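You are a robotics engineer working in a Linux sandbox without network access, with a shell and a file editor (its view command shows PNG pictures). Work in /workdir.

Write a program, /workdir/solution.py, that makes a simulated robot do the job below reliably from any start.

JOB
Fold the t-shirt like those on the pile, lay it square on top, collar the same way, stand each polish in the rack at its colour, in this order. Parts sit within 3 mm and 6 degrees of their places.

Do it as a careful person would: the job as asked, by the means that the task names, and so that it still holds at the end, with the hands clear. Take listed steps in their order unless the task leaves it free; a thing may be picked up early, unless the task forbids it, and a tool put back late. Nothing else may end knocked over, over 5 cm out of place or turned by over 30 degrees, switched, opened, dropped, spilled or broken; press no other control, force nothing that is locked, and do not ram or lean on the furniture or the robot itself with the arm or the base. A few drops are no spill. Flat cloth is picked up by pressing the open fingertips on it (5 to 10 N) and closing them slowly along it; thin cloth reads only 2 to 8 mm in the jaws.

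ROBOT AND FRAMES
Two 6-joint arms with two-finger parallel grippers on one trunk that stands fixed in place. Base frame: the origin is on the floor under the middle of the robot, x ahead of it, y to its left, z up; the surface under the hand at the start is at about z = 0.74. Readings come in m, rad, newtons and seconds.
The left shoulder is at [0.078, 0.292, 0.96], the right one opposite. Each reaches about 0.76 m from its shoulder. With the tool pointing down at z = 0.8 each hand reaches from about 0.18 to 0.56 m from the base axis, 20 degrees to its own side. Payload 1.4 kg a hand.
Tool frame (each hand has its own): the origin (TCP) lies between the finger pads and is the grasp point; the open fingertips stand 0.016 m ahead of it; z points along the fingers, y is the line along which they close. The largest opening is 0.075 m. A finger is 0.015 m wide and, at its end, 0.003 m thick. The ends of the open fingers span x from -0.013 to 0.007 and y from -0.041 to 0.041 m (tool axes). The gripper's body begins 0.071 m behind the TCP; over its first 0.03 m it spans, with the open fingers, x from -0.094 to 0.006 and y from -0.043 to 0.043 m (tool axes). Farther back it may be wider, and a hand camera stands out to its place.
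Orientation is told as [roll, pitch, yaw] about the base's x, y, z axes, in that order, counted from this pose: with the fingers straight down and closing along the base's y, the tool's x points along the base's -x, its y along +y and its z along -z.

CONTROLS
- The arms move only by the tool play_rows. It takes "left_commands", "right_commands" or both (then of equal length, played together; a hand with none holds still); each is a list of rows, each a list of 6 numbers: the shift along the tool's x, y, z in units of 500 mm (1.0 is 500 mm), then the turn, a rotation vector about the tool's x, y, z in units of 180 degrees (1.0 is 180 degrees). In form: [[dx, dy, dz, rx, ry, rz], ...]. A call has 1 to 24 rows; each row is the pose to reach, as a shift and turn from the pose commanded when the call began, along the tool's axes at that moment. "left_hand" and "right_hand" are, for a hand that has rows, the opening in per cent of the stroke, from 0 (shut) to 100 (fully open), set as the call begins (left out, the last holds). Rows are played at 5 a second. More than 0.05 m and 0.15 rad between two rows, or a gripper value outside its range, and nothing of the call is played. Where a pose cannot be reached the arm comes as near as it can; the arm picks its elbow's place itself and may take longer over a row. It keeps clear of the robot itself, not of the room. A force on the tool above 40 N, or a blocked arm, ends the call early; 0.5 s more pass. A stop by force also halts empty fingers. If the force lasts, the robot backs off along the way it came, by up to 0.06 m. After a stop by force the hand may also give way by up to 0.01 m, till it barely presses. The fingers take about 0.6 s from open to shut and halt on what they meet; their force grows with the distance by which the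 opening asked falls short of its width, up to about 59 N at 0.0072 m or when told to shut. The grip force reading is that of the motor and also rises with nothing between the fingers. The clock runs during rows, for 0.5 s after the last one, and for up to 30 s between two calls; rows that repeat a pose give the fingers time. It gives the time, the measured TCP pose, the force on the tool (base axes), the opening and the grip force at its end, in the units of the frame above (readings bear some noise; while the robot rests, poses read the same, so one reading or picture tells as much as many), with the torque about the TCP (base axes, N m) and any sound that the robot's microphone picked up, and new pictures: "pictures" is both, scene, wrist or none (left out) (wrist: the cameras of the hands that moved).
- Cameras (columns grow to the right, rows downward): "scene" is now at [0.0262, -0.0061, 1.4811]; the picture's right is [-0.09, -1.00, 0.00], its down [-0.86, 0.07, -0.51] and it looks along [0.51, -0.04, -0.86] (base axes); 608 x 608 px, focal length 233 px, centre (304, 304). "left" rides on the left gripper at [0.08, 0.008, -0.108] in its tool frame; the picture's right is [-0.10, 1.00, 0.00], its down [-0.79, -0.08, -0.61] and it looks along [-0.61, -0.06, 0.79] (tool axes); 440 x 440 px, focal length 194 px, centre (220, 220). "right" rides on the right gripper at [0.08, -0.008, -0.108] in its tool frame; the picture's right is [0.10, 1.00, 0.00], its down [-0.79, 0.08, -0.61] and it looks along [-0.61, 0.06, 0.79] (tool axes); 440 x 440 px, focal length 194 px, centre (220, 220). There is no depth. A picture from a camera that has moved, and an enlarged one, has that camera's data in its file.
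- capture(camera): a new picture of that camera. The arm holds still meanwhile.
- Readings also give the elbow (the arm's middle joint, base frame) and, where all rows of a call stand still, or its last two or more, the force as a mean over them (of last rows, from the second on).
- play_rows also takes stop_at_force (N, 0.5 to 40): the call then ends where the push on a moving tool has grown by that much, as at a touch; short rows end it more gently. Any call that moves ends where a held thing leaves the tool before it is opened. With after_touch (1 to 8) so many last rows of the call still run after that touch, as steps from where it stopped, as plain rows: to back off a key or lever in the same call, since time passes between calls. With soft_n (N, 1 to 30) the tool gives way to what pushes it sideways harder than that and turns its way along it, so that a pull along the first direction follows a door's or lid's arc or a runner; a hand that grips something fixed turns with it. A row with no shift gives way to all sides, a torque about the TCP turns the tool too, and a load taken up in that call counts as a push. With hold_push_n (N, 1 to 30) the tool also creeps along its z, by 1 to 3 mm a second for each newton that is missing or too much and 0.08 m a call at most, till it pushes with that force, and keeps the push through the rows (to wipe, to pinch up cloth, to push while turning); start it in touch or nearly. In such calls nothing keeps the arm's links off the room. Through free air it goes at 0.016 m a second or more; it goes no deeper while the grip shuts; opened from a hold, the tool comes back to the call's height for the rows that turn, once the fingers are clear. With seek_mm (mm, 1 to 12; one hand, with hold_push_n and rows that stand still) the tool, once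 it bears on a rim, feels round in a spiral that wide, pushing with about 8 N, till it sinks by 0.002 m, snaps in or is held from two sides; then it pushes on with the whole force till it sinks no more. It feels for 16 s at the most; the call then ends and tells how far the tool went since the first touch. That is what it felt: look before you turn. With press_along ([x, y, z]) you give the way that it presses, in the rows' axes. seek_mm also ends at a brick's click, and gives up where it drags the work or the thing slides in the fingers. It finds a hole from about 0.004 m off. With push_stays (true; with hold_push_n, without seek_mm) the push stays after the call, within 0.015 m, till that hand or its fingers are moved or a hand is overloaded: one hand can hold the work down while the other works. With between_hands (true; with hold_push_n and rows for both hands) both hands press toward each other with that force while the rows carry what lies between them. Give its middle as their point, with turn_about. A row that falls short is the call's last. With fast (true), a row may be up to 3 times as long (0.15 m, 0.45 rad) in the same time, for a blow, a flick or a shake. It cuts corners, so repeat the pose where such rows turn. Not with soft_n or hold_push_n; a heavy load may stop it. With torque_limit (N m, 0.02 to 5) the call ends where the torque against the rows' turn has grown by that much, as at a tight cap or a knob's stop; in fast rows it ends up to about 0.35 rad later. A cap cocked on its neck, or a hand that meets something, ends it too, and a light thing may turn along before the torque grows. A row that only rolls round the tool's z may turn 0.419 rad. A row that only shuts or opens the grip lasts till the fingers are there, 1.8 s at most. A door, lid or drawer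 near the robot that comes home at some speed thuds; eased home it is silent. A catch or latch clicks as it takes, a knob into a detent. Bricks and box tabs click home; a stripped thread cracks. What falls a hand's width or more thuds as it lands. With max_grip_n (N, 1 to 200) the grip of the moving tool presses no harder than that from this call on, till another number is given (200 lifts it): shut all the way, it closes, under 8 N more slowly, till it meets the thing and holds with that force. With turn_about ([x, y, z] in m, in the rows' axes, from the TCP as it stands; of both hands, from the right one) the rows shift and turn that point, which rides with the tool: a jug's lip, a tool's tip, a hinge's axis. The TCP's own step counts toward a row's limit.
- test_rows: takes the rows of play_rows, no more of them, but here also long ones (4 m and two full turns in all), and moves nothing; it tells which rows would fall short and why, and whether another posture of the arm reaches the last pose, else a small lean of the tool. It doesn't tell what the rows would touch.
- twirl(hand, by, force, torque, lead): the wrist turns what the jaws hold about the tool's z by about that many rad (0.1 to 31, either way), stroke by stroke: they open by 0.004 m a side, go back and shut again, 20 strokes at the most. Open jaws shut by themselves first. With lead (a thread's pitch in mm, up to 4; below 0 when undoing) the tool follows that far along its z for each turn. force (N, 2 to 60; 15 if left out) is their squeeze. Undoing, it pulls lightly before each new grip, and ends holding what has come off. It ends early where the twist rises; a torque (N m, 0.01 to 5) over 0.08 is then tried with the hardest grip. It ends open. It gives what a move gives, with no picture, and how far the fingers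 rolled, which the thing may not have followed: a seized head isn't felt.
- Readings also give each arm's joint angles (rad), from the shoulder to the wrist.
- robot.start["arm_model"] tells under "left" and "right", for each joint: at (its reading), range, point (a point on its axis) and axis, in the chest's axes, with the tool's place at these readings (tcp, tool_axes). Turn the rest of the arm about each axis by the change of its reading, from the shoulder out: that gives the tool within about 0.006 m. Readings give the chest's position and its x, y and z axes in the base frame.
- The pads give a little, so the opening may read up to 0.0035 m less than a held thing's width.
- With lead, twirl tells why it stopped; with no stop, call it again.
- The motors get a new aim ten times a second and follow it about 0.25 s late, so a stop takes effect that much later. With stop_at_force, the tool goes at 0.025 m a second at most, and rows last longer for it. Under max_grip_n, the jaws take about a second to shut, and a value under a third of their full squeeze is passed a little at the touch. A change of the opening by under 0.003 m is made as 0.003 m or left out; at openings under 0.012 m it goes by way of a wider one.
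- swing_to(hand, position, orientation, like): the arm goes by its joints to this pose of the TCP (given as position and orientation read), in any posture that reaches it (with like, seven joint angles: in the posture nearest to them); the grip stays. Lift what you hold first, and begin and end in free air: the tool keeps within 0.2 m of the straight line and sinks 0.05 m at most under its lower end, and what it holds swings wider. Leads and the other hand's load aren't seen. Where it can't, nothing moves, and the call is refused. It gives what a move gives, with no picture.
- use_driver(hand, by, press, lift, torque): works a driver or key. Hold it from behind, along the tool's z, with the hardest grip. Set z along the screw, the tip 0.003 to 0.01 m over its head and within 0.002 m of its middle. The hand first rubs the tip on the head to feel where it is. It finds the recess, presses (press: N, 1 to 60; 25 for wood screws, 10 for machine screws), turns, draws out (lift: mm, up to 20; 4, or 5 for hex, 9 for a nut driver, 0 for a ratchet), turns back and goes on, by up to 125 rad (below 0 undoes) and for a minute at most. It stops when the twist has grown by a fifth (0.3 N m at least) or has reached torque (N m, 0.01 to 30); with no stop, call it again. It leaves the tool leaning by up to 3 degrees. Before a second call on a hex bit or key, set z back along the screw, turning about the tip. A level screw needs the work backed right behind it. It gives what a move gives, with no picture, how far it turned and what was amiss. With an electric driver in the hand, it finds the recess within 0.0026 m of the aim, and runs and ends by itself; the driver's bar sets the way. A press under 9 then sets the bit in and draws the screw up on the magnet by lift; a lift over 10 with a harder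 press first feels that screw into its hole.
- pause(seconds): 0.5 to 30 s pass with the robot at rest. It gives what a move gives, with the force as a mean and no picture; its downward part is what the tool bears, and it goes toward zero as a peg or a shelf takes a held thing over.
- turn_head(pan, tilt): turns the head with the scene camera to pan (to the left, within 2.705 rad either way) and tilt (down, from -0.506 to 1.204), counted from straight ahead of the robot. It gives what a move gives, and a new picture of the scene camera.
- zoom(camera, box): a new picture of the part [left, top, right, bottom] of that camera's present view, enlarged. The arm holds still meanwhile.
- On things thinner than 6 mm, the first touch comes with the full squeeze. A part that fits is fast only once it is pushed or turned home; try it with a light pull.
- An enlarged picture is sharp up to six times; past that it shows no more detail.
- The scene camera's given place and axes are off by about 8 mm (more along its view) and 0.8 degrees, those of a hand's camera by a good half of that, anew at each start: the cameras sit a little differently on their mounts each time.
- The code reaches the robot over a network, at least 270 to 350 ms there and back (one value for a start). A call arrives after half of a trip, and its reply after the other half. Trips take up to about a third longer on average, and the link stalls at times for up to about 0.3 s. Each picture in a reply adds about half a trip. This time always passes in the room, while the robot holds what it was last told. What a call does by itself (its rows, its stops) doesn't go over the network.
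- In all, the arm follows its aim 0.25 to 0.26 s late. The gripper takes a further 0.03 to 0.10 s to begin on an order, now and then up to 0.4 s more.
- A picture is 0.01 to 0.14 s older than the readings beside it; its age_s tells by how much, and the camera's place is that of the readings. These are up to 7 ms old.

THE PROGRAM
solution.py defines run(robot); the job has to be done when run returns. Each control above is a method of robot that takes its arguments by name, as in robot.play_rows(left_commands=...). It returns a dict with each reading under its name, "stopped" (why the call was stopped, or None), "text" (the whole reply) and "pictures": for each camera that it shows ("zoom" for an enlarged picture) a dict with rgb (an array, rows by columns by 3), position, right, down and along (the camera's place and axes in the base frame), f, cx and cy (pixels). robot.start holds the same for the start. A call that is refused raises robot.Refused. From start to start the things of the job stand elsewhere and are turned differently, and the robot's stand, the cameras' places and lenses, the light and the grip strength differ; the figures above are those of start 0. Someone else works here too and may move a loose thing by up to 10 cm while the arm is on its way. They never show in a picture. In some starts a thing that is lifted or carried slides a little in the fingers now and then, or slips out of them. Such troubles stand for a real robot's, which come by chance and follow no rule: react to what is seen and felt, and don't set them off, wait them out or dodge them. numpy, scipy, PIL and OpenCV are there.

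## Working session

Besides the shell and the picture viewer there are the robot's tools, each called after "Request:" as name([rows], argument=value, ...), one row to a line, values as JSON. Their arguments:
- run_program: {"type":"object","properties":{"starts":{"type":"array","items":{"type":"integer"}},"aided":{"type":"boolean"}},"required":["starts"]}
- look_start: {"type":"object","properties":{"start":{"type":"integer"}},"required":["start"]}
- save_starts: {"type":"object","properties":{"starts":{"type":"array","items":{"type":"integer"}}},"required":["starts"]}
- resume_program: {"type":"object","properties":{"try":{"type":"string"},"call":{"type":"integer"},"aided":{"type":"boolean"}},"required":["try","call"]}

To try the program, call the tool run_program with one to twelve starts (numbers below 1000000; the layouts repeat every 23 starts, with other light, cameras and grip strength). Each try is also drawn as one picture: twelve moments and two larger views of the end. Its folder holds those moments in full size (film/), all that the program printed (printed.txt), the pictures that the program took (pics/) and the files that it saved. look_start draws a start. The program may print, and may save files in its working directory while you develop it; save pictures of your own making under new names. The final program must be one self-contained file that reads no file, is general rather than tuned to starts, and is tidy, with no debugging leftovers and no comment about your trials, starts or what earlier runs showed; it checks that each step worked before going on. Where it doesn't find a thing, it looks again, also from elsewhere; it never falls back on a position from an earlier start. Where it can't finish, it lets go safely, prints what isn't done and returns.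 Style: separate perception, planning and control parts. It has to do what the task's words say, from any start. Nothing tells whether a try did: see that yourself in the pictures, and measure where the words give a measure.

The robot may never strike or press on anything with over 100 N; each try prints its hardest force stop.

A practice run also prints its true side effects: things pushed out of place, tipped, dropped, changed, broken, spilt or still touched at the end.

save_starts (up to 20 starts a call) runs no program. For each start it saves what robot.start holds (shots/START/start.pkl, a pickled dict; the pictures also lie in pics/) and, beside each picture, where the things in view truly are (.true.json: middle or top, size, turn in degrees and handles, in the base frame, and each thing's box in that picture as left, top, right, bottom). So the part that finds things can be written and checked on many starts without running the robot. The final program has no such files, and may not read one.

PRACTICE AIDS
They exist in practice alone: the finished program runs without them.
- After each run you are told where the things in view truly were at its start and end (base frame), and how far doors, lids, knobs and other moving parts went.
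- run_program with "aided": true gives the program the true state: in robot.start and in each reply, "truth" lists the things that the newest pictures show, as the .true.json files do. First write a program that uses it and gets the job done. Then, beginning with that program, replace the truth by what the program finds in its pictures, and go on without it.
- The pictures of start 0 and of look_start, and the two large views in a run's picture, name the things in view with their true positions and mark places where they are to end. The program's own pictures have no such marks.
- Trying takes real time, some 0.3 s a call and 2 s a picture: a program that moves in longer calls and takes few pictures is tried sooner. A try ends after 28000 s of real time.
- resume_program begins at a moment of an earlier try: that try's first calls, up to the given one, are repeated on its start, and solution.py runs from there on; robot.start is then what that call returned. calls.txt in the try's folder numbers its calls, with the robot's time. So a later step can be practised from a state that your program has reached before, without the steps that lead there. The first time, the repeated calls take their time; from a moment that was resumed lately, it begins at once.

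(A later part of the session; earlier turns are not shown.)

```bash
cd /workdir && cat src/c_planning.py src/e_job.py
```

```text
# ======================================================================================
# Planning
# ======================================================================================
PARKED = {"left": ((0.25, 0.58, 0.93), attitude(56, 5 * unit(56))),
          "right": ((0.16, -0.64, 0.93), attitude(-74, 5 * unit(-74)))}
CALIBRATION_VIEWS = {  # place, heading, tilt and its direction: the shirt is seen from all of them
    "left": [((0.36, 0.05, 0.90), -45, 0, 0), ((0.30, 0.12, 1.05), -40, 12, -40), ((0.33, -0.1, 0.84), 0, 15, -55),
             ((0.5, -0.12, 0.84), -45, 42, -45), ((0.58, 0.05, 0.86), -100, 22, -30)],
    "right": [((0.36, -0.2, 0.90), 20, 0, 0), ((0.45, 0.0, 0.86), -50, 5, 35), ((0.55, -0.1, 0.84), 22, 30, 22),
              ((0.6, -0.28, 0.86), 90, 15, 0), ((0.30, -0.25, 1.05), 20, 12, 20)]}
POLISH_VIEWS = ((0.26, 0.2, 1.0), 5), ((0.3, 0.45, 1.0), -35)
HALF_FOLD_PLACE = Frame((0.50, -0.065), 72)   # within both hands' reach, as is the pile's place beside it
PILE_STAGE, STAGE_LEEWAY, HOME_LEEWAY = Frame((0.405, -0.348), 82), (0.027, 0.018, 11), (0.018, 0.018, 8)


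def by_hand(steps):
    return {hand: [step[hand] for step in steps] for hand in steps[0]}


class HalfFold:
    """Both hands pinch the shirt's waist, lift it so that its halves hang back to back, and lay it down."""
    OPENING, INSET, WAIST_LINE, HANG, TAUT = 0.05, 0.035, 0.245, 0.265, 0.002

    def __init__(self, models, shirt, goal):
        self.models, self.goal = models, goal
        self.line, self.spread = shirt.frame.moved(self.WAIST_LINE), shirt.width / 2 - self.INSET

    def hands(self, line, height, taut=TAUT, lean=0.0, level=False):
        poses = {}
        for hand, side in zip(HANDS, (1, -1)):
            place = at_height(line.point(0, side * (self.spread + taut)), TABLE + height)
            axes = attitude(line.angle - 90, lean * line.ahead * (hand == "right"))
            poses[hand] = self.models[hand].nearest(place, axes, 0.495, level)
        return poses

    def pinch(self):
        return self.hands(self.line, 0.002, taut=0.0, level=True)

    def vary(self, hands):
        """The grips stay where they are, as the fold depends on them."""

    def lift(self):
        top, start = self.line.moved(0.06), self.goal.moved(PILE_LENGTH / 2 + self.OPENING / 2)
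        return by_hand([self.hands(self.line.towards(top, t), 0.03 + 0.27 * t) for t in (0.1, 0.4, 0.7, 1)]
                       + [self.hands(Frame(top.towards(start, t * t).origin, top.towards(start, t).angle), 0.3)
                          for t in np.linspace(0.125, 1, 8)])

    def lay(self):
        return by_hand([self.hands(self.goal.moved(PILE_LENGTH * (0.5 - t) + self.OPENING / 2),
                                   self.HANG + (0.012 - self.HANG) * t, lean=28 * t) for t in np.linspace(0, 1, 9)])

    def leave(self):
        fold = self.goal.moved(self.OPENING / 2 - PILE_LENGTH / 2)
        return by_hand([self.hands(fold.moved(-back), up, lean=28) for back, up in ((0.025, 0.045), (0.04, 0.12))])


class SideFold:
    """Both hands pinch the half-folded shirt along its left fold line and lift it, so that the left
    side hangs behind the rest. Lowered onto the pile in a zigzag, the right side goes under first."""
    OPENING, LINE, TAUT, HANG, AHEAD = 0.072, 0.11, 0.007, 0.38, 0.01
    LEFT_GRIPS, RIGHT_GRIP, MARGIN = (0.067, 0.08), -0.1, 0.014  # the left hand keeps this far inside the cloth's end
    LEAN, TOE_IN, CANT, SKEW = 20, 20, 3, 3
    BEND, END = np.array([-0.1055, 0.193]), np.array([0.085, 0.015])  # of the zigzag: left of and over the pile's top

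    def __init__(self, models, half, pile):
        self.models, self.line, self.pile = models, half.frame.moved(0, self.LINE), pile.moved(self.AHEAD)
        end = half.end_at(self.LINE + FULL_OPENING / 2)
        self.grips = {"left": np.clip(end - self.MARGIN, *self.LEFT_GRIPS), "right": self.RIGHT_GRIP}
        self.slack = dict.fromkeys(HANDS, 0.0)
        log('GRIP', round(end, 3), self.grips)  #DBG

    def allow_for(self, middle, tips):
        """Notes how much more cloth than planned lies between each hand's tips and the shirt's middle line."""
        for hand in HANDS:
            self.slack[hand] = np.clip(middle.to_local(tips[hand])[1] - self.LINE + self.OPENING / 2, -0.012, 0.025)

    def hands(self, line, z, carried=1.0, done=0.0):
        poses = {}
        for hand, side in zip(HANDS, (1, -1)):
            ahead, slack = self.grips[hand] + side * self.TAUT * (carried > 0), self.slack[hand]
            place = at_height(line.point(ahead, slack * done), z + slack * (1 - done))
            heading = line.angle + (180 if hand == "left" else -10 * carried)
            cant = self.CANT if hand == "left" and not carried else 0
            axes = attitude(heading, -side * self.TOE_IN * line.ahead - (self.LEAN * done + cant) * line.left)
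            poses[hand] = self.models[hand].nearest(place, axes, 0.503 if hand == "left" else 0.495, not carried)
        return poses

    def line_at(self, left, done=0.0):
        """The hands' line over the pile. Its stiff, folded end is kept farther out till the last stroke is done."""
        return self.pile.moved(self.grips["left"], left, self.SKEW * (1 - done)).moved(-self.grips["left"])

    def over_pile(self, left, height, done=0.0):
        return self.hands(self.line_at(left, done), PILE_TOP + height, done=done)

    def pinch(self):
        """The left hand is canted, so that its outer finger bears hard enough to hold the lower layer too."""
        return self.hands(self.line, TABLE + 0.004, carried=0.0)

    def vary(self, hands):
        """Moves these hands' grips a little farther from the cloth's ends."""
        for hand in hands:
            self.grips[hand] *= 0.88

    def lift(self):
        top, start = self.line.moved(0, -0.08), self.line_at(self.BEND[0] + self.HANG - self.BEND[1])
        rise = PILE_TOP + self.HANG - TABLE
        up = [self.hands(self.line.towards(top, t), TABLE + rise * t, 0.01) for t in (0.1, 0.3, 0.5, 0.7, 0.9)]
        return by_hand(up + [self.hands(top.towards(start, t), TABLE + rise, t) for t in (0.25, 0.5, 0.75, 1)])

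    def lay(self):
        there = [self.BEND + t * (self.HANG - self.BEND[1]) for t in (0.75, 0.5, 0.25, 0)]
        back = [(*(self.BEND + t * (self.END - self.BEND)), t) for t in np.linspace(0.1, 1, 10)]
        return by_hand([self.over_pile(*step) for step in there + back])

    def leave(self):
        line, z = self.pile.moved(0, self.END[0]), PILE_TOP + self.END[1]
        steps = (0, 0.012, 0.018), (0.004, 0.022, 0.036), (0.015, 0.024, 0.07), (0.03, 0.024, 0.11)
        return by_hand([self.hands(line.moved(ahead, out), z + up, done=1.0) for ahead, out, up in steps])


class Pusher:
    """Plans how the fingertips push the pile by its lower shirt.

    A steady push moves the pile along an arc, and each arc needs one line of force. Places of the
    pile are rows of x, y and angle here.
    """
    # The straight part of each side: its inward normal, its distance from the middle, and its two ends.
    SIDES = np.array([(-3, 0.121, -0.062, 0.052), (87, 0.104, -0.055, 0.07),
                      (180, 0.114, -0.057, 0.05), (270, 0.098, -0.07, 0.06)])
    LEVER_SQUARED, SLANT, STANDOFF, CLEARANCE, LONGEST, DRAG = 0.008, 13, 0.033, 0.004, 0.15, 1.4
    GRIPPER = np.array([(x, side * (0.003 + 0.34 * back), -back) for back in np.arange(0, 0.071, 0.005)
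                        for x in (0.007, -0.009 - 0.65 * back) for side in (-1, 1)]
                       + [(x, y, -0.087) for x in (0.006, -0.094) for y in (-0.043, 0.043)]
                       + [(x, y, -0.115) for x in (0.06, 0.1) for y in (-0.025, 0.025)])
    BULGES = [LENS] + [(x, y, -0.1) for x in (-0.086, -0.002) for y in (-0.042, 0.042)]  # kept from the robot's plate

    def __init__(self, arm, loaded, table_edge, keep_out=None):
        self.arm, self.table_edge, self.keep_out = arm, table_edge, keep_out
        self.random = np.random.default_rng(0)
        stances = [self.stance(turn, upright + tilt, side_tilt, loaded)
                   for turn, upright in ((180, 0), (90, 19), (-90, 19), (0, 33)) for tilt in (11, 4, 0, -6, -13, -20)
                   for side_tilt in (0, -10, 10, -20, 20, -28, 28, -36, 36, -44, 44)]
        self.stances = sorted((stance for stance in stances if stance.cost < 0.3), key=lambda stance: stance.cost)
        self.costs = np.array([stance.cost for stance in self.stances] + [np.inf])
        self.bulges = np.array([[(stance.offset + stance.axes @ point)[:2] for stance in self.stances]
                                for point in self.BULGES]).transpose(0, 2, 1)
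        self.opened = np.array([stance.opening > 0 for stance in self.stances])
        self.sides = np.c_[self.SIDES, np.zeros(4)]  # with what each has come to cost
        contacts = arm.waist[:2] + np.arange(0.15, 0.75, 0.01)[:, None, None] * unit(0)
        self.reachable = np.stack([arm.reaches(*self.pose(contacts, np.arange(0, 360, 5), stance), 0.492)
                                   for stance in self.stances], -1)

    def stance(self, turn, tilt, side_tilt, loaded):
        """How the hand stands for a push along x: turned, tilted away from the pile and tilted along its side."""
        slope = np.tan(np.radians([tilt, side_tilt]))
        axes = attitude(turn, np.degrees(np.arctan(length(slope))) * slope / (length(slope) + 1e-9))
        points = self.GRIPPER @ axes.T
        height = points[:, 2] - points[:, 2].min() + self.CLEARANCE
        touching = np.where(height < self.CLEARANCE + 0.004, points[:, 0], -1).argmax()
        overhang = points[(height > 0.028) & (height < (0.09 if loaded else 0.045)), 0].max() - points[touching, 0]
        jaws_level = turn % 180 == 0 and side_tilt == 0
        cost = ((30 * max(0, overhang + 0.004) if loaded else 12 * max(0, overhang + 0.001)) + 0.001 * abs(side_tilt)
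                + 0.0003 * abs(tilt) + 0.06 * (not jaws_level) + (height[-8:].min() < 0.02))
        offset = -np.r_[points[touching, :2] * (1, not jaws_level), points[:, 2].min() - self.CLEARANCE]
        return Stance(cost, axes, offset, FULL_OPENING * jaws_level)

    @staticmethod
    def pose(contact, normal, stance):
        turn = turned(np.eye(3), np.multiply.outer(np.radians(normal), UP))
        return at_height(contact, TABLE) + turn @ stance.offset, turn @ stance.axes

    @staticmethod
    def along(starts, ends, share):
        """Where the pile is after a share of the arcs from starts to ends."""
        shift, turn = ends[..., :2] - starts[..., :2], wrap(ends[..., 2] - starts[..., 2])
        chord = length(shift) * share * np.sinc(turn * share / 360) / np.sinc(turn / 360)
        return at_height(starts[..., :2] + chord[..., None] * unit(bearing(shift) + turn * (share - 1) / 2),
                         starts[..., 2] + turn * share)

    def lines(self, starts, ends):
        """For each arc: the side that is pushed, the slant of the force, and where along the side it bears."""
        shift, turn = ends[..., :2] - starts[..., :2], wrap(ends[..., 2] - starts[..., 2])
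        direction = bearing(shift) - turn / 2 - starts[..., 2]
        side = self.sides[np.rint(direction / 90).astype(int) % 4]
        slant = wrap(direction - side[..., 0])
        lever = self.LEVER_SQUARED * 2 * np.sin(np.radians(turn / 2)) / (length(shift) + 1e-6)
        return side, slant, -(lever + side[..., 1] * np.sin(np.radians(slant))) / np.cos(np.radians(slant))

    @staticmethod
    def contact(places, side, offset, standoff=0.0):
        normal = places[..., 2] + side[..., 0]
        back = (side[..., 1] + standoff)[..., None] * unit(normal)
        return places[..., :2] - back + offset[..., None] * unit(normal + 90), normal

    @staticmethod
    def straddled(side, offset):
        """Where along a side open jaws stand to bear at an offset."""
        return np.clip(offset, side[..., 2] + 0.03, side[..., 3] - 0.03)

    def usable(self, contact, normal):
        """For each contact, which stances the arm can take there without meeting the robot's plate."""
        out = contact - self.arm.waist[:2]
        usable = self.reachable[np.clip(np.rint(100 * length(out) - 15), 0, 59).astype(int),
                                np.rint((normal - bearing(out)) / 5).astype(int) % 72]
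        near = np.nonzero((contact[:, 0] < 0.36) & usable.any(1))[0]
        usable[near] &= ~at_plate(contact[near, :1] + unit(-normal[near]) @ self.bulges,
                                  contact[near, 1:] + unit(90 - normal[near]) @ self.bulges, TABLE).any(0)
        return usable

    def trespass(self, places, contact):
        """How far the pile comes too near the table's edges, or it or the fingers the shirt."""
        worst = np.maximum(0, np.maximum(self.table_edge + 0.13 - places[:, 0], -0.625 - places[:, 1]))
        if self.keep_out:
            extent = abs(unit(places[:, 2] - self.keep_out.angle)) @ [PILE_LENGTH / 2, PILE_WIDTH / 2]
            worst = np.maximum(worst, self.keep_out.to_local(places)[:, 0] + extent)
            worst = np.maximum(worst, self.keep_out.to_local(contact)[:, 0] + 0.04)
        return worst

    def rated(self, starts, ends):
        """The cost of each arc, and the best stance for it."""
        starts, ends = np.broadcast_arrays(starts, ends)
        costs, choices = np.full(starts.shape[:-1], np.inf), np.zeros(starts.shape[:-1], int)
        side, slant, offset = self.lines(starts, ends)
        room = np.minimum(offset - side[..., 2], side[..., 3] - offset)
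        possible = (abs(slant) < self.SLANT) & (room > 0)
        starts, ends, side, slant, offset, room = (part[possible] for part in (starts, ends, side, slant, offset, room))
        usable, off_limits = True, 0.0
        for share, standoff in ((0, self.STANDOFF), (0, 0), (0.33, 0), (0.67, 0), (1, 0), (1, self.STANDOFF / 2)):
            places = self.along(starts, ends, share)
            contact, normal = self.contact(places, side, offset, standoff)
            middle, _ = self.contact(places, side, self.straddled(side, offset), standoff)
            usable = usable & np.where(self.opened, self.usable(middle, normal), self.usable(contact, normal))
            past_edge = self.table_edge + 0.005 + FULL_OPENING / 2 * abs(unit(normal)[:, 1]) - middle[:, 0]
            off_limits = np.maximum(off_limits, np.maximum(past_edge, self.trespass(places, contact) if share else 0))
        choices[possible] = np.where(usable.any(1), usable.argmax(1), -1)
        costs[possible] = (0.1 + length(ends[:, :2] - starts[:, :2]) + self.costs[choices[possible]] + 10 * off_limits
                           + 0.08 * (slant / self.SLANT) ** 2 + 3 * np.maximum(0, 0.015 - room) + side[:, 4])
        return costs, choices

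    def neighbours(self, place, backwards):
        """Places that one push leads to from a place, or from which one leads there."""
        chord = 0.012 * 25 ** self.random.random(24000)
        others = place + np.c_[chord[:, None] * unit(360 * self.random.random(24000)),
< truncated lines 246-282 >
...ace(0, share, 2 + int(share * sweep / 0.015)))
        if stance.opening:
            offset = self.straddled(side, offset)
        self.last_plan += [side[0], round(float(slant)), round(float(offset), 3), places[-1]]  #DBG
        poses, clear = (list(zip(*self.pose(*self.contact(places, side, offset, standoff), stance)))
                        for standoff in (0.0, self.STANDOFF))
        braced = self.arm.pressing(poses[0], at_height(self.DRAG * unit(pile.angle + side[0]), 0.0))
        outcomes = [Frame(place, place[2]) for place in places]
        return Push(poses, clear, stance.opening, (braced[0] - poses[0][0])[2], outcomes)

    def learn(self, push, pile):
        """If a push has hardly moved the pile, other sides of it are preferred from now on."""
        start, end = push.outcomes[0], push.outcomes[-1]
        if length(pile.origin - start.origin) < 0.3 * length(end.origin - start.origin):
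            self.sides[self.sides[:, 0] == self.lines(start.row, end.row)[0][0], 4] += 0.15


Stance = collections.namedtuple("Stance", "cost axes offset opening")
Push = collections.namedtuple("Push", "poses clear opening lift outcomes")


class Berth:
    """Where the pile is wanted, with the leeway in x, y and angle."""

    def __init__(self, frame, leeway):
        self.middle, self.leeway = frame.row, np.array(leeway)

    def miss(self, places):
        """How far off places are, as a share of the leeway."""
        return length(wrap(places - self.middle) / self.leeway)


def view_of(arm, place, height, turn):
    """A pose in which the hand's camera looks down on a place from a height above the table, past the fingers."""
    heading = arm.bearing(place) + turn
    for inward in np.arange(0.0, 0.4, 0.02):
        lens = at_height(place - inward * unit(arm.bearing(place)), TABLE + height)
        lean = np.degrees(np.arctan2(inward, height))
        axes = tilted(attitude(heading, -10 * unit(heading)), lean * unit(arm.bearing(place)))
        if arm.reaches(lens - axes @ LENS, axes, 0.49):
            return lens - axes @ LENS, axes
    raise Trouble(f"the {arm.hand} hand cannot get a view of {np.round(place, 2)}")


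# ======================================================================================
# The job
# ======================================================================================
class Folder:
    """Folds the shirt onto the pile."""
    PRESS, LAYER = 8, 0.0016

    def __init__(self, arms, head):
        self.arms, self.head = arms, head
        self.shirt = self.half = self.mark = self.pile = self.home = None
        self.loaded = self.neat = False

    def find_shirt(self):
        """Measures the flat shirt, and gives the picture that shows it."""
        self.arms.park(*HANDS)
        middle = (0.5, -0.14)
        for picture in self.head.looks(middle, 0.42):
            with contextlib.suppress(Trouble):
                self.shirt = Shirt(picture, find_garment(picture, middle, (0.36, 0.4), CLOTH_TOP))
                log('SHIRT', self.shirt.frame, self.shirt.width, self.shirt.length)  #DBG
                if abs(self.shirt.length - SHIRT_LENGTH) < 0.035 and abs(self.shirt.width - SHIRT_WIDTH) < 0.035:
                    return picture
        raise Trouble("no flat shirt is in sight")

    def calibrate_arm(self, hand, target):
        """Learns an arm's errors by looking at the flat shirt with its camera. Tells whether its views agree."""
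        shots = []
        for place, heading, tilt, towards in CALIBRATION_VIEWS[hand]:
            self.arms.travel({hand: self.arms.models[hand].nearest(place, attitude(heading, tilt * unit(towards)))})
            self.arms.stay([hand], pictures="wrist")
            shots.append((self.arms.reading(hand), self.arms.reply["pictures"][hand]))
        self.arms.park(hand)
        colour = table_colour(shots[0][1])
        model, agreement = calibrated(hand, [(reading, Picture(data, colour)) for reading, data in shots], target)
        log('CAL', hand, agreement, np.degrees(model.error[:6]).round(1), (1000 * model.error[6:]).round())  #DBG
        self.arms.models[hand], self.arms.colours[hand] = model, colour
        return agreement > 0.45

    def calibrate(self):
        picture = self.find_shirt()
        for _ in range(3):
            target, before = Target(picture, self.shirt), self.shirt.frame
            agreed = all([self.calibrate_arm(hand, target) for hand in HANDS])
            picture = self.find_shirt()
            if agreed and self.shirt.frame.near(before, 0.005, 1.5):
                return
        raise Trouble("the hands' cameras do not agree with the head's")

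    def hover(self, fold, points):
        """Brings the open fingers to just over the cloth. If cloth has left these points meanwhile, they go back."""
        poses = fold.pinch()
        above = {hand: self.arms.models[hand].nearest(*raised(pose, 0.1)) for hand, pose in poses.items()}
        self.arms.travel(above, {hand: raised(pose, 0.025) for hand, pose in poses.items()}, opening=fold.OPENING)
        if not has_moved(self.head.look(points[:, :2].mean(0), 0.38), points):
            return True
        self.arms.travel(above)
        self.arms.park(*HANDS)
        return False

    def layers(self, hand):
        """How many layers of cloth a hand has pinched up, judged by its gap as that would be at a full squeeze."""
        return (self.arms.gap(hand) - 0.00003 * (58 - self.arms.squeeze(hand))) / self.LAYER

    def pinch(self, fold, wanted, needed):
        """Pinches the cloth up with both hands; a hand that has fewer layers than wanted tries again.
        Gives the heights at which the fingertips seemed to be when they first bore on the cloth."""
        hands, heights = HANDS, {}
        for attempt in range(3):
            poses = {hand: fold.pinch()[hand] for hand in hands}
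            if attempt:
                self.arms.stay(hands, 2, opening=0.028)
                self.arms.follow({hand: [raised(self.arms.pose(hand), 0.025)] for hand in hands})
                self.arms.follow({hand: [raised(poses[hand], 0.025)] * 3 for hand in hands}, opening=fold.OPENING)
            self.arms.press(poses, self.PRESS + 2 * attempt)
            heights = heights or {hand: self.arms.pose(hand)[0][2] for hand in HANDS}
            log('PRESSED', {h: (1000 * (self.arms.pose(h)[0] - poses[h][0])).round() for h in poses})  #DBG
            self.arms.stay(hands, opening=0.0, max_grip_n=7)
            self.arms.stay(hands, opening=0.0, max_grip_n=200)
            self.arms.stay(hands, 2)
            log('LAYERS', {h: round(self.layers(h), 2) for h in HANDS})  #DBG
            hands = [hand for hand in HANDS if self.layers(hand) < wanted]
            if not hands or attempt == 2:
                break
            fold.vary(hands)
        if any(self.layers(hand) < needed for hand in HANDS):
            raise Trouble("the shirt could not be pinched up")
        return heights

    def lay_down(self, fold, step):
        """Lifts the pinched shirt, lays it down and lets go."""
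        lifted = self.arms.follow(fold.lift(), 0.04) and self.arms.stay(HANDS, 3)
        held = all(self.arms.gap(hand) > 0.0008 for hand in HANDS)
        log('HANGS', lifted, {h: round(self.layers(h), 2) for h in HANDS})  #DBG
        if isinstance(fold, SideFold): self.head.look((0.45, -0.4), 0.5)  #DBG
        self.arms.follow(fold.lay(), step)
        self.arms.stay(HANDS, 2, opening=0.028)
        if not self.arms.follow(fold.leave(), 0.03):
            self.arms.rise(HANDS, 0.17)
        if not held:
            raise Trouble("the shirt slipped out of the fingers")

    def fold_in_half(self):
        for _ in range(3):
            self.find_shirt()
            fold = HalfFold(self.arms.models, self.shirt, HALF_FOLD_PLACE)
            if self.hover(fold, self.shirt.points):
                break
        else:
            raise Trouble("the shirt does not stay in its place")
        for hand, height in self.pinch(fold, 1.4, 0.6).items():
            self.arms.models[hand].short += np.clip(TABLE + self.LAYER / 2 - height, -0.01, 0.01)
        self.lay_down(fold, 0.04)
        self.find_half()

    def find_half(self):
        """Measures the half-folded shirt and checks it."""
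        self.arms.park(*HANDS)
        middle = HALF_FOLD_PLACE.origin
        for picture in self.head.looks(middle, 0.36):
            snap(picture, 'a_half', HALF_FOLD_PLACE, 0.748, 0.3)  #DBG
            with contextlib.suppress(Trouble):
                self.half = HalfFolded(picture, find_garment(picture, middle, (0.36, 0.3), HalfFolded.TOP), self.shirt)
                log('HALF', self.half.frame, self.half.likeness, self.half.length)  #DBG
                if self.half.likeness > 0.6 and abs(self.half.length - PILE_LENGTH) < 0.05:
                    return
        raise Trouble("the shirt does not lie folded in half")

    def search_pile(self):
        """Looks for the pile all over its side of the table."""
        self.arms.park("right")
        middle = Frame((0.45, -0.5), 0)
        for picture in self.head.looks(middle.origin, 0.36):
            pile = self.mark.find(picture, middle, 0.2, 180)
            log('SEARCH', pile, self.mark.likeness)  #DBG
            if pile:
                return pile
        raise Trouble("the pile is not in sight")

    def view_pile(self, place):
        return self.arms.look("right", view_of(self.arms.models["right"], place, 0.33, 100))

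    def find_pile(self, expected):
        """Looks down on the pile with the right hand's camera."""
        for _ in range(3):
            picture = self.view_pile(expected.to_base(self.mark.offset))
            pile = self.mark.find(picture, expected, 0.07, 36)
            log('PILE', pile, 'expected', expected, self.mark.likeness)  #DBG
            if pile and length(pile.origin - expected.origin) < 0.05:
                return pile
            expected = pile or self.search_pile()
        return expected

    def push(self, push):
        """One push at the pile. Gives where that should have left it."""
        model, start, reached = self.arms.models["right"], raised(push.clear[0], push.lift), 0
        self.arms.travel({"right": model.nearest(*raised(start, 0.11))}, {"right": raised(start, 0.018)},
                         opening=push.opening)
        self.arms.follow({"right": [start]}, 0.0065)
        if self.arms.pose("right")[0][2] < start[0][2] + 0.012:
            reached = self.arms.shove("right", push.poses, push.lift)
            RECORD[-1][3]['push'] = push.poses, push.opening, self.pile.row, self.plan  #DBG
            self.arms.follow({"right": [model.nearest(*raised(push.clear[reached], 0.008))]}, 0.018)
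        log('REACHED', reached, len(push.poses) - 1)  #DBG
        self.arms.rise(["right"], 0.13)
        return push.outcomes[reached]

    def slide_pile(self, berth):
        """Pushes the pile into a berth. Gives how far off it ends, as a share of the leeway."""
        keep_out = None if self.loaded else self.half.frame.moved(-PILE_LENGTH / 2 - 0.01)
        pusher = Pusher(self.arms.models["right"], self.loaded, self.shirt.frame.origin[0] - 0.03, keep_out)
        for _ in range(9):
            push = berth.miss(self.pile.row) >= 1 and pusher.next_push(self.pile, berth)
            if not push:
                break
            log('PLAN', *pusher.last_plan); self.plan = pusher.last_plan  #DBG
            self.pile = self.find_pile(self.push(push))
            pusher.learn(push, self.pile)
        return berth.miss(self.pile.row)

    def fetch_pile(self):
        self.mark = PileMark(self.shirt.pattern, PILE_TOP - 0.003, PILE_PRINT)
        self.home = self.pile = self.find_pile(self.search_pile())
        if self.slide_pile(Berth(PILE_STAGE, STAGE_LEEWAY)) > 1.5:
            raise Trouble("the pile did not get to where both hands reach it")

    def gauge_grips(self, fold):
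        """Sees by the print how far the pinch has drawn the shirt along."""
        drawn = self.half.emblem.moved(0, fold.OPENING / 2)
        picture = self.arms.look("right")
        emblem, likeness = find_print(picture, self.shirt.pattern, drawn.origin, HalfFolded.TOP,
                                      drawn.angle + np.arange(-12, 13, 4))
        if likeness > 0.8:
            fold.allow_for(emblem.moved(0, -self.shirt.emblem[1]), {hand: self.arms.pose(hand)[0] for hand in HANDS})
        keep('gauge', self, picture, half=self.half.frame.row, tips={h: self.arms.pose(h)[0] for h in HANDS}, truth=self.arms.reply.get('truth')); log('SLACK', round(likeness, 2), 'print', (1000 * drawn.to_local(emblem.origin)).round(), round(wrap(emblem.angle - drawn.angle), 1), 'slack', *(round(1000 * fold.slack[h]) for h in HANDS), 'tips', *((1000 * self.half.frame.to_local(self.arms.pose(h)[0])).round() for h in HANDS), 'neck', [(1000 * self.half.frame.to_local(np.array(t['neck']))).round() for t in self.arms.reply.get('truth', []) if 'neck' in t])  #DBG

    def fold_onto_pile(self):
        for attempt in range(3):
            if attempt:
                self.pile = self.find_pile(self.pile)
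            self.find_half()
            fold = SideFold(self.arms.models, self.half, self.pile)
            if self.hover(fold, np.r_[self.half.points, pile_points(self.pile)]):
                break
        else:
            raise Trouble("the shirt or the pile does not stay in its place")
        self.pinch(fold, 2.5, 1.4)
        self.gauge_grips(fold)
        self.loaded = True
        self.lay_down(fold, 0.03)
        self.arms.park("left")
        self.inspect()

    def inspect(self):
        """Checks the folded shirt, and learns where its print lies on the pile."""
        expected = self.pile.to_base(PILE_PRINT)
        picture = self.view_pile(expected)
        keep('laid', self, picture, pile=self.pile.row, truth=self.arms.reply.get('truth')); snap(picture, 'c_laid', self.pile, 0.795, 0.2)  #DBG
        place = (find_emblems(picture, expected, 0.12, LAID_TOP) + [self.pile.origin])[0]
        pattern = print_pattern(picture, Frame(place, self.pile.angle), LAID_TOP)
        self.mark = PileMark(pattern, LAID_TOP, self.pile.to_local(place))
        self.neat = lies_neatly(picture, self.pile, self.shirt)
        if not self.neat:
            raise Trouble("the shirt does not lie neatly on the pile")

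    def return_pile(self):
        if self.home is None:
            return
        miss = self.slide_pile(Berth(self.home, HOME_LEEWAY))
        picture = self.view_pile(self.pile.to_base(self.mark.offset))
        self.arms.park("right")
        snap(picture, 'd_top', self.pile, 0.795, 0.2); snap(self.head.look(self.pile.origin, 0.23), 'd_end', self.pile, 0.795, 0.2)  #DBG
        if miss > 2:
            raise Trouble("the pile did not get back to its place")
        if self.neat and not lies_neatly(picture, self.pile, self.shirt):
            raise Trouble("the shirt has shifted on the pile")
```

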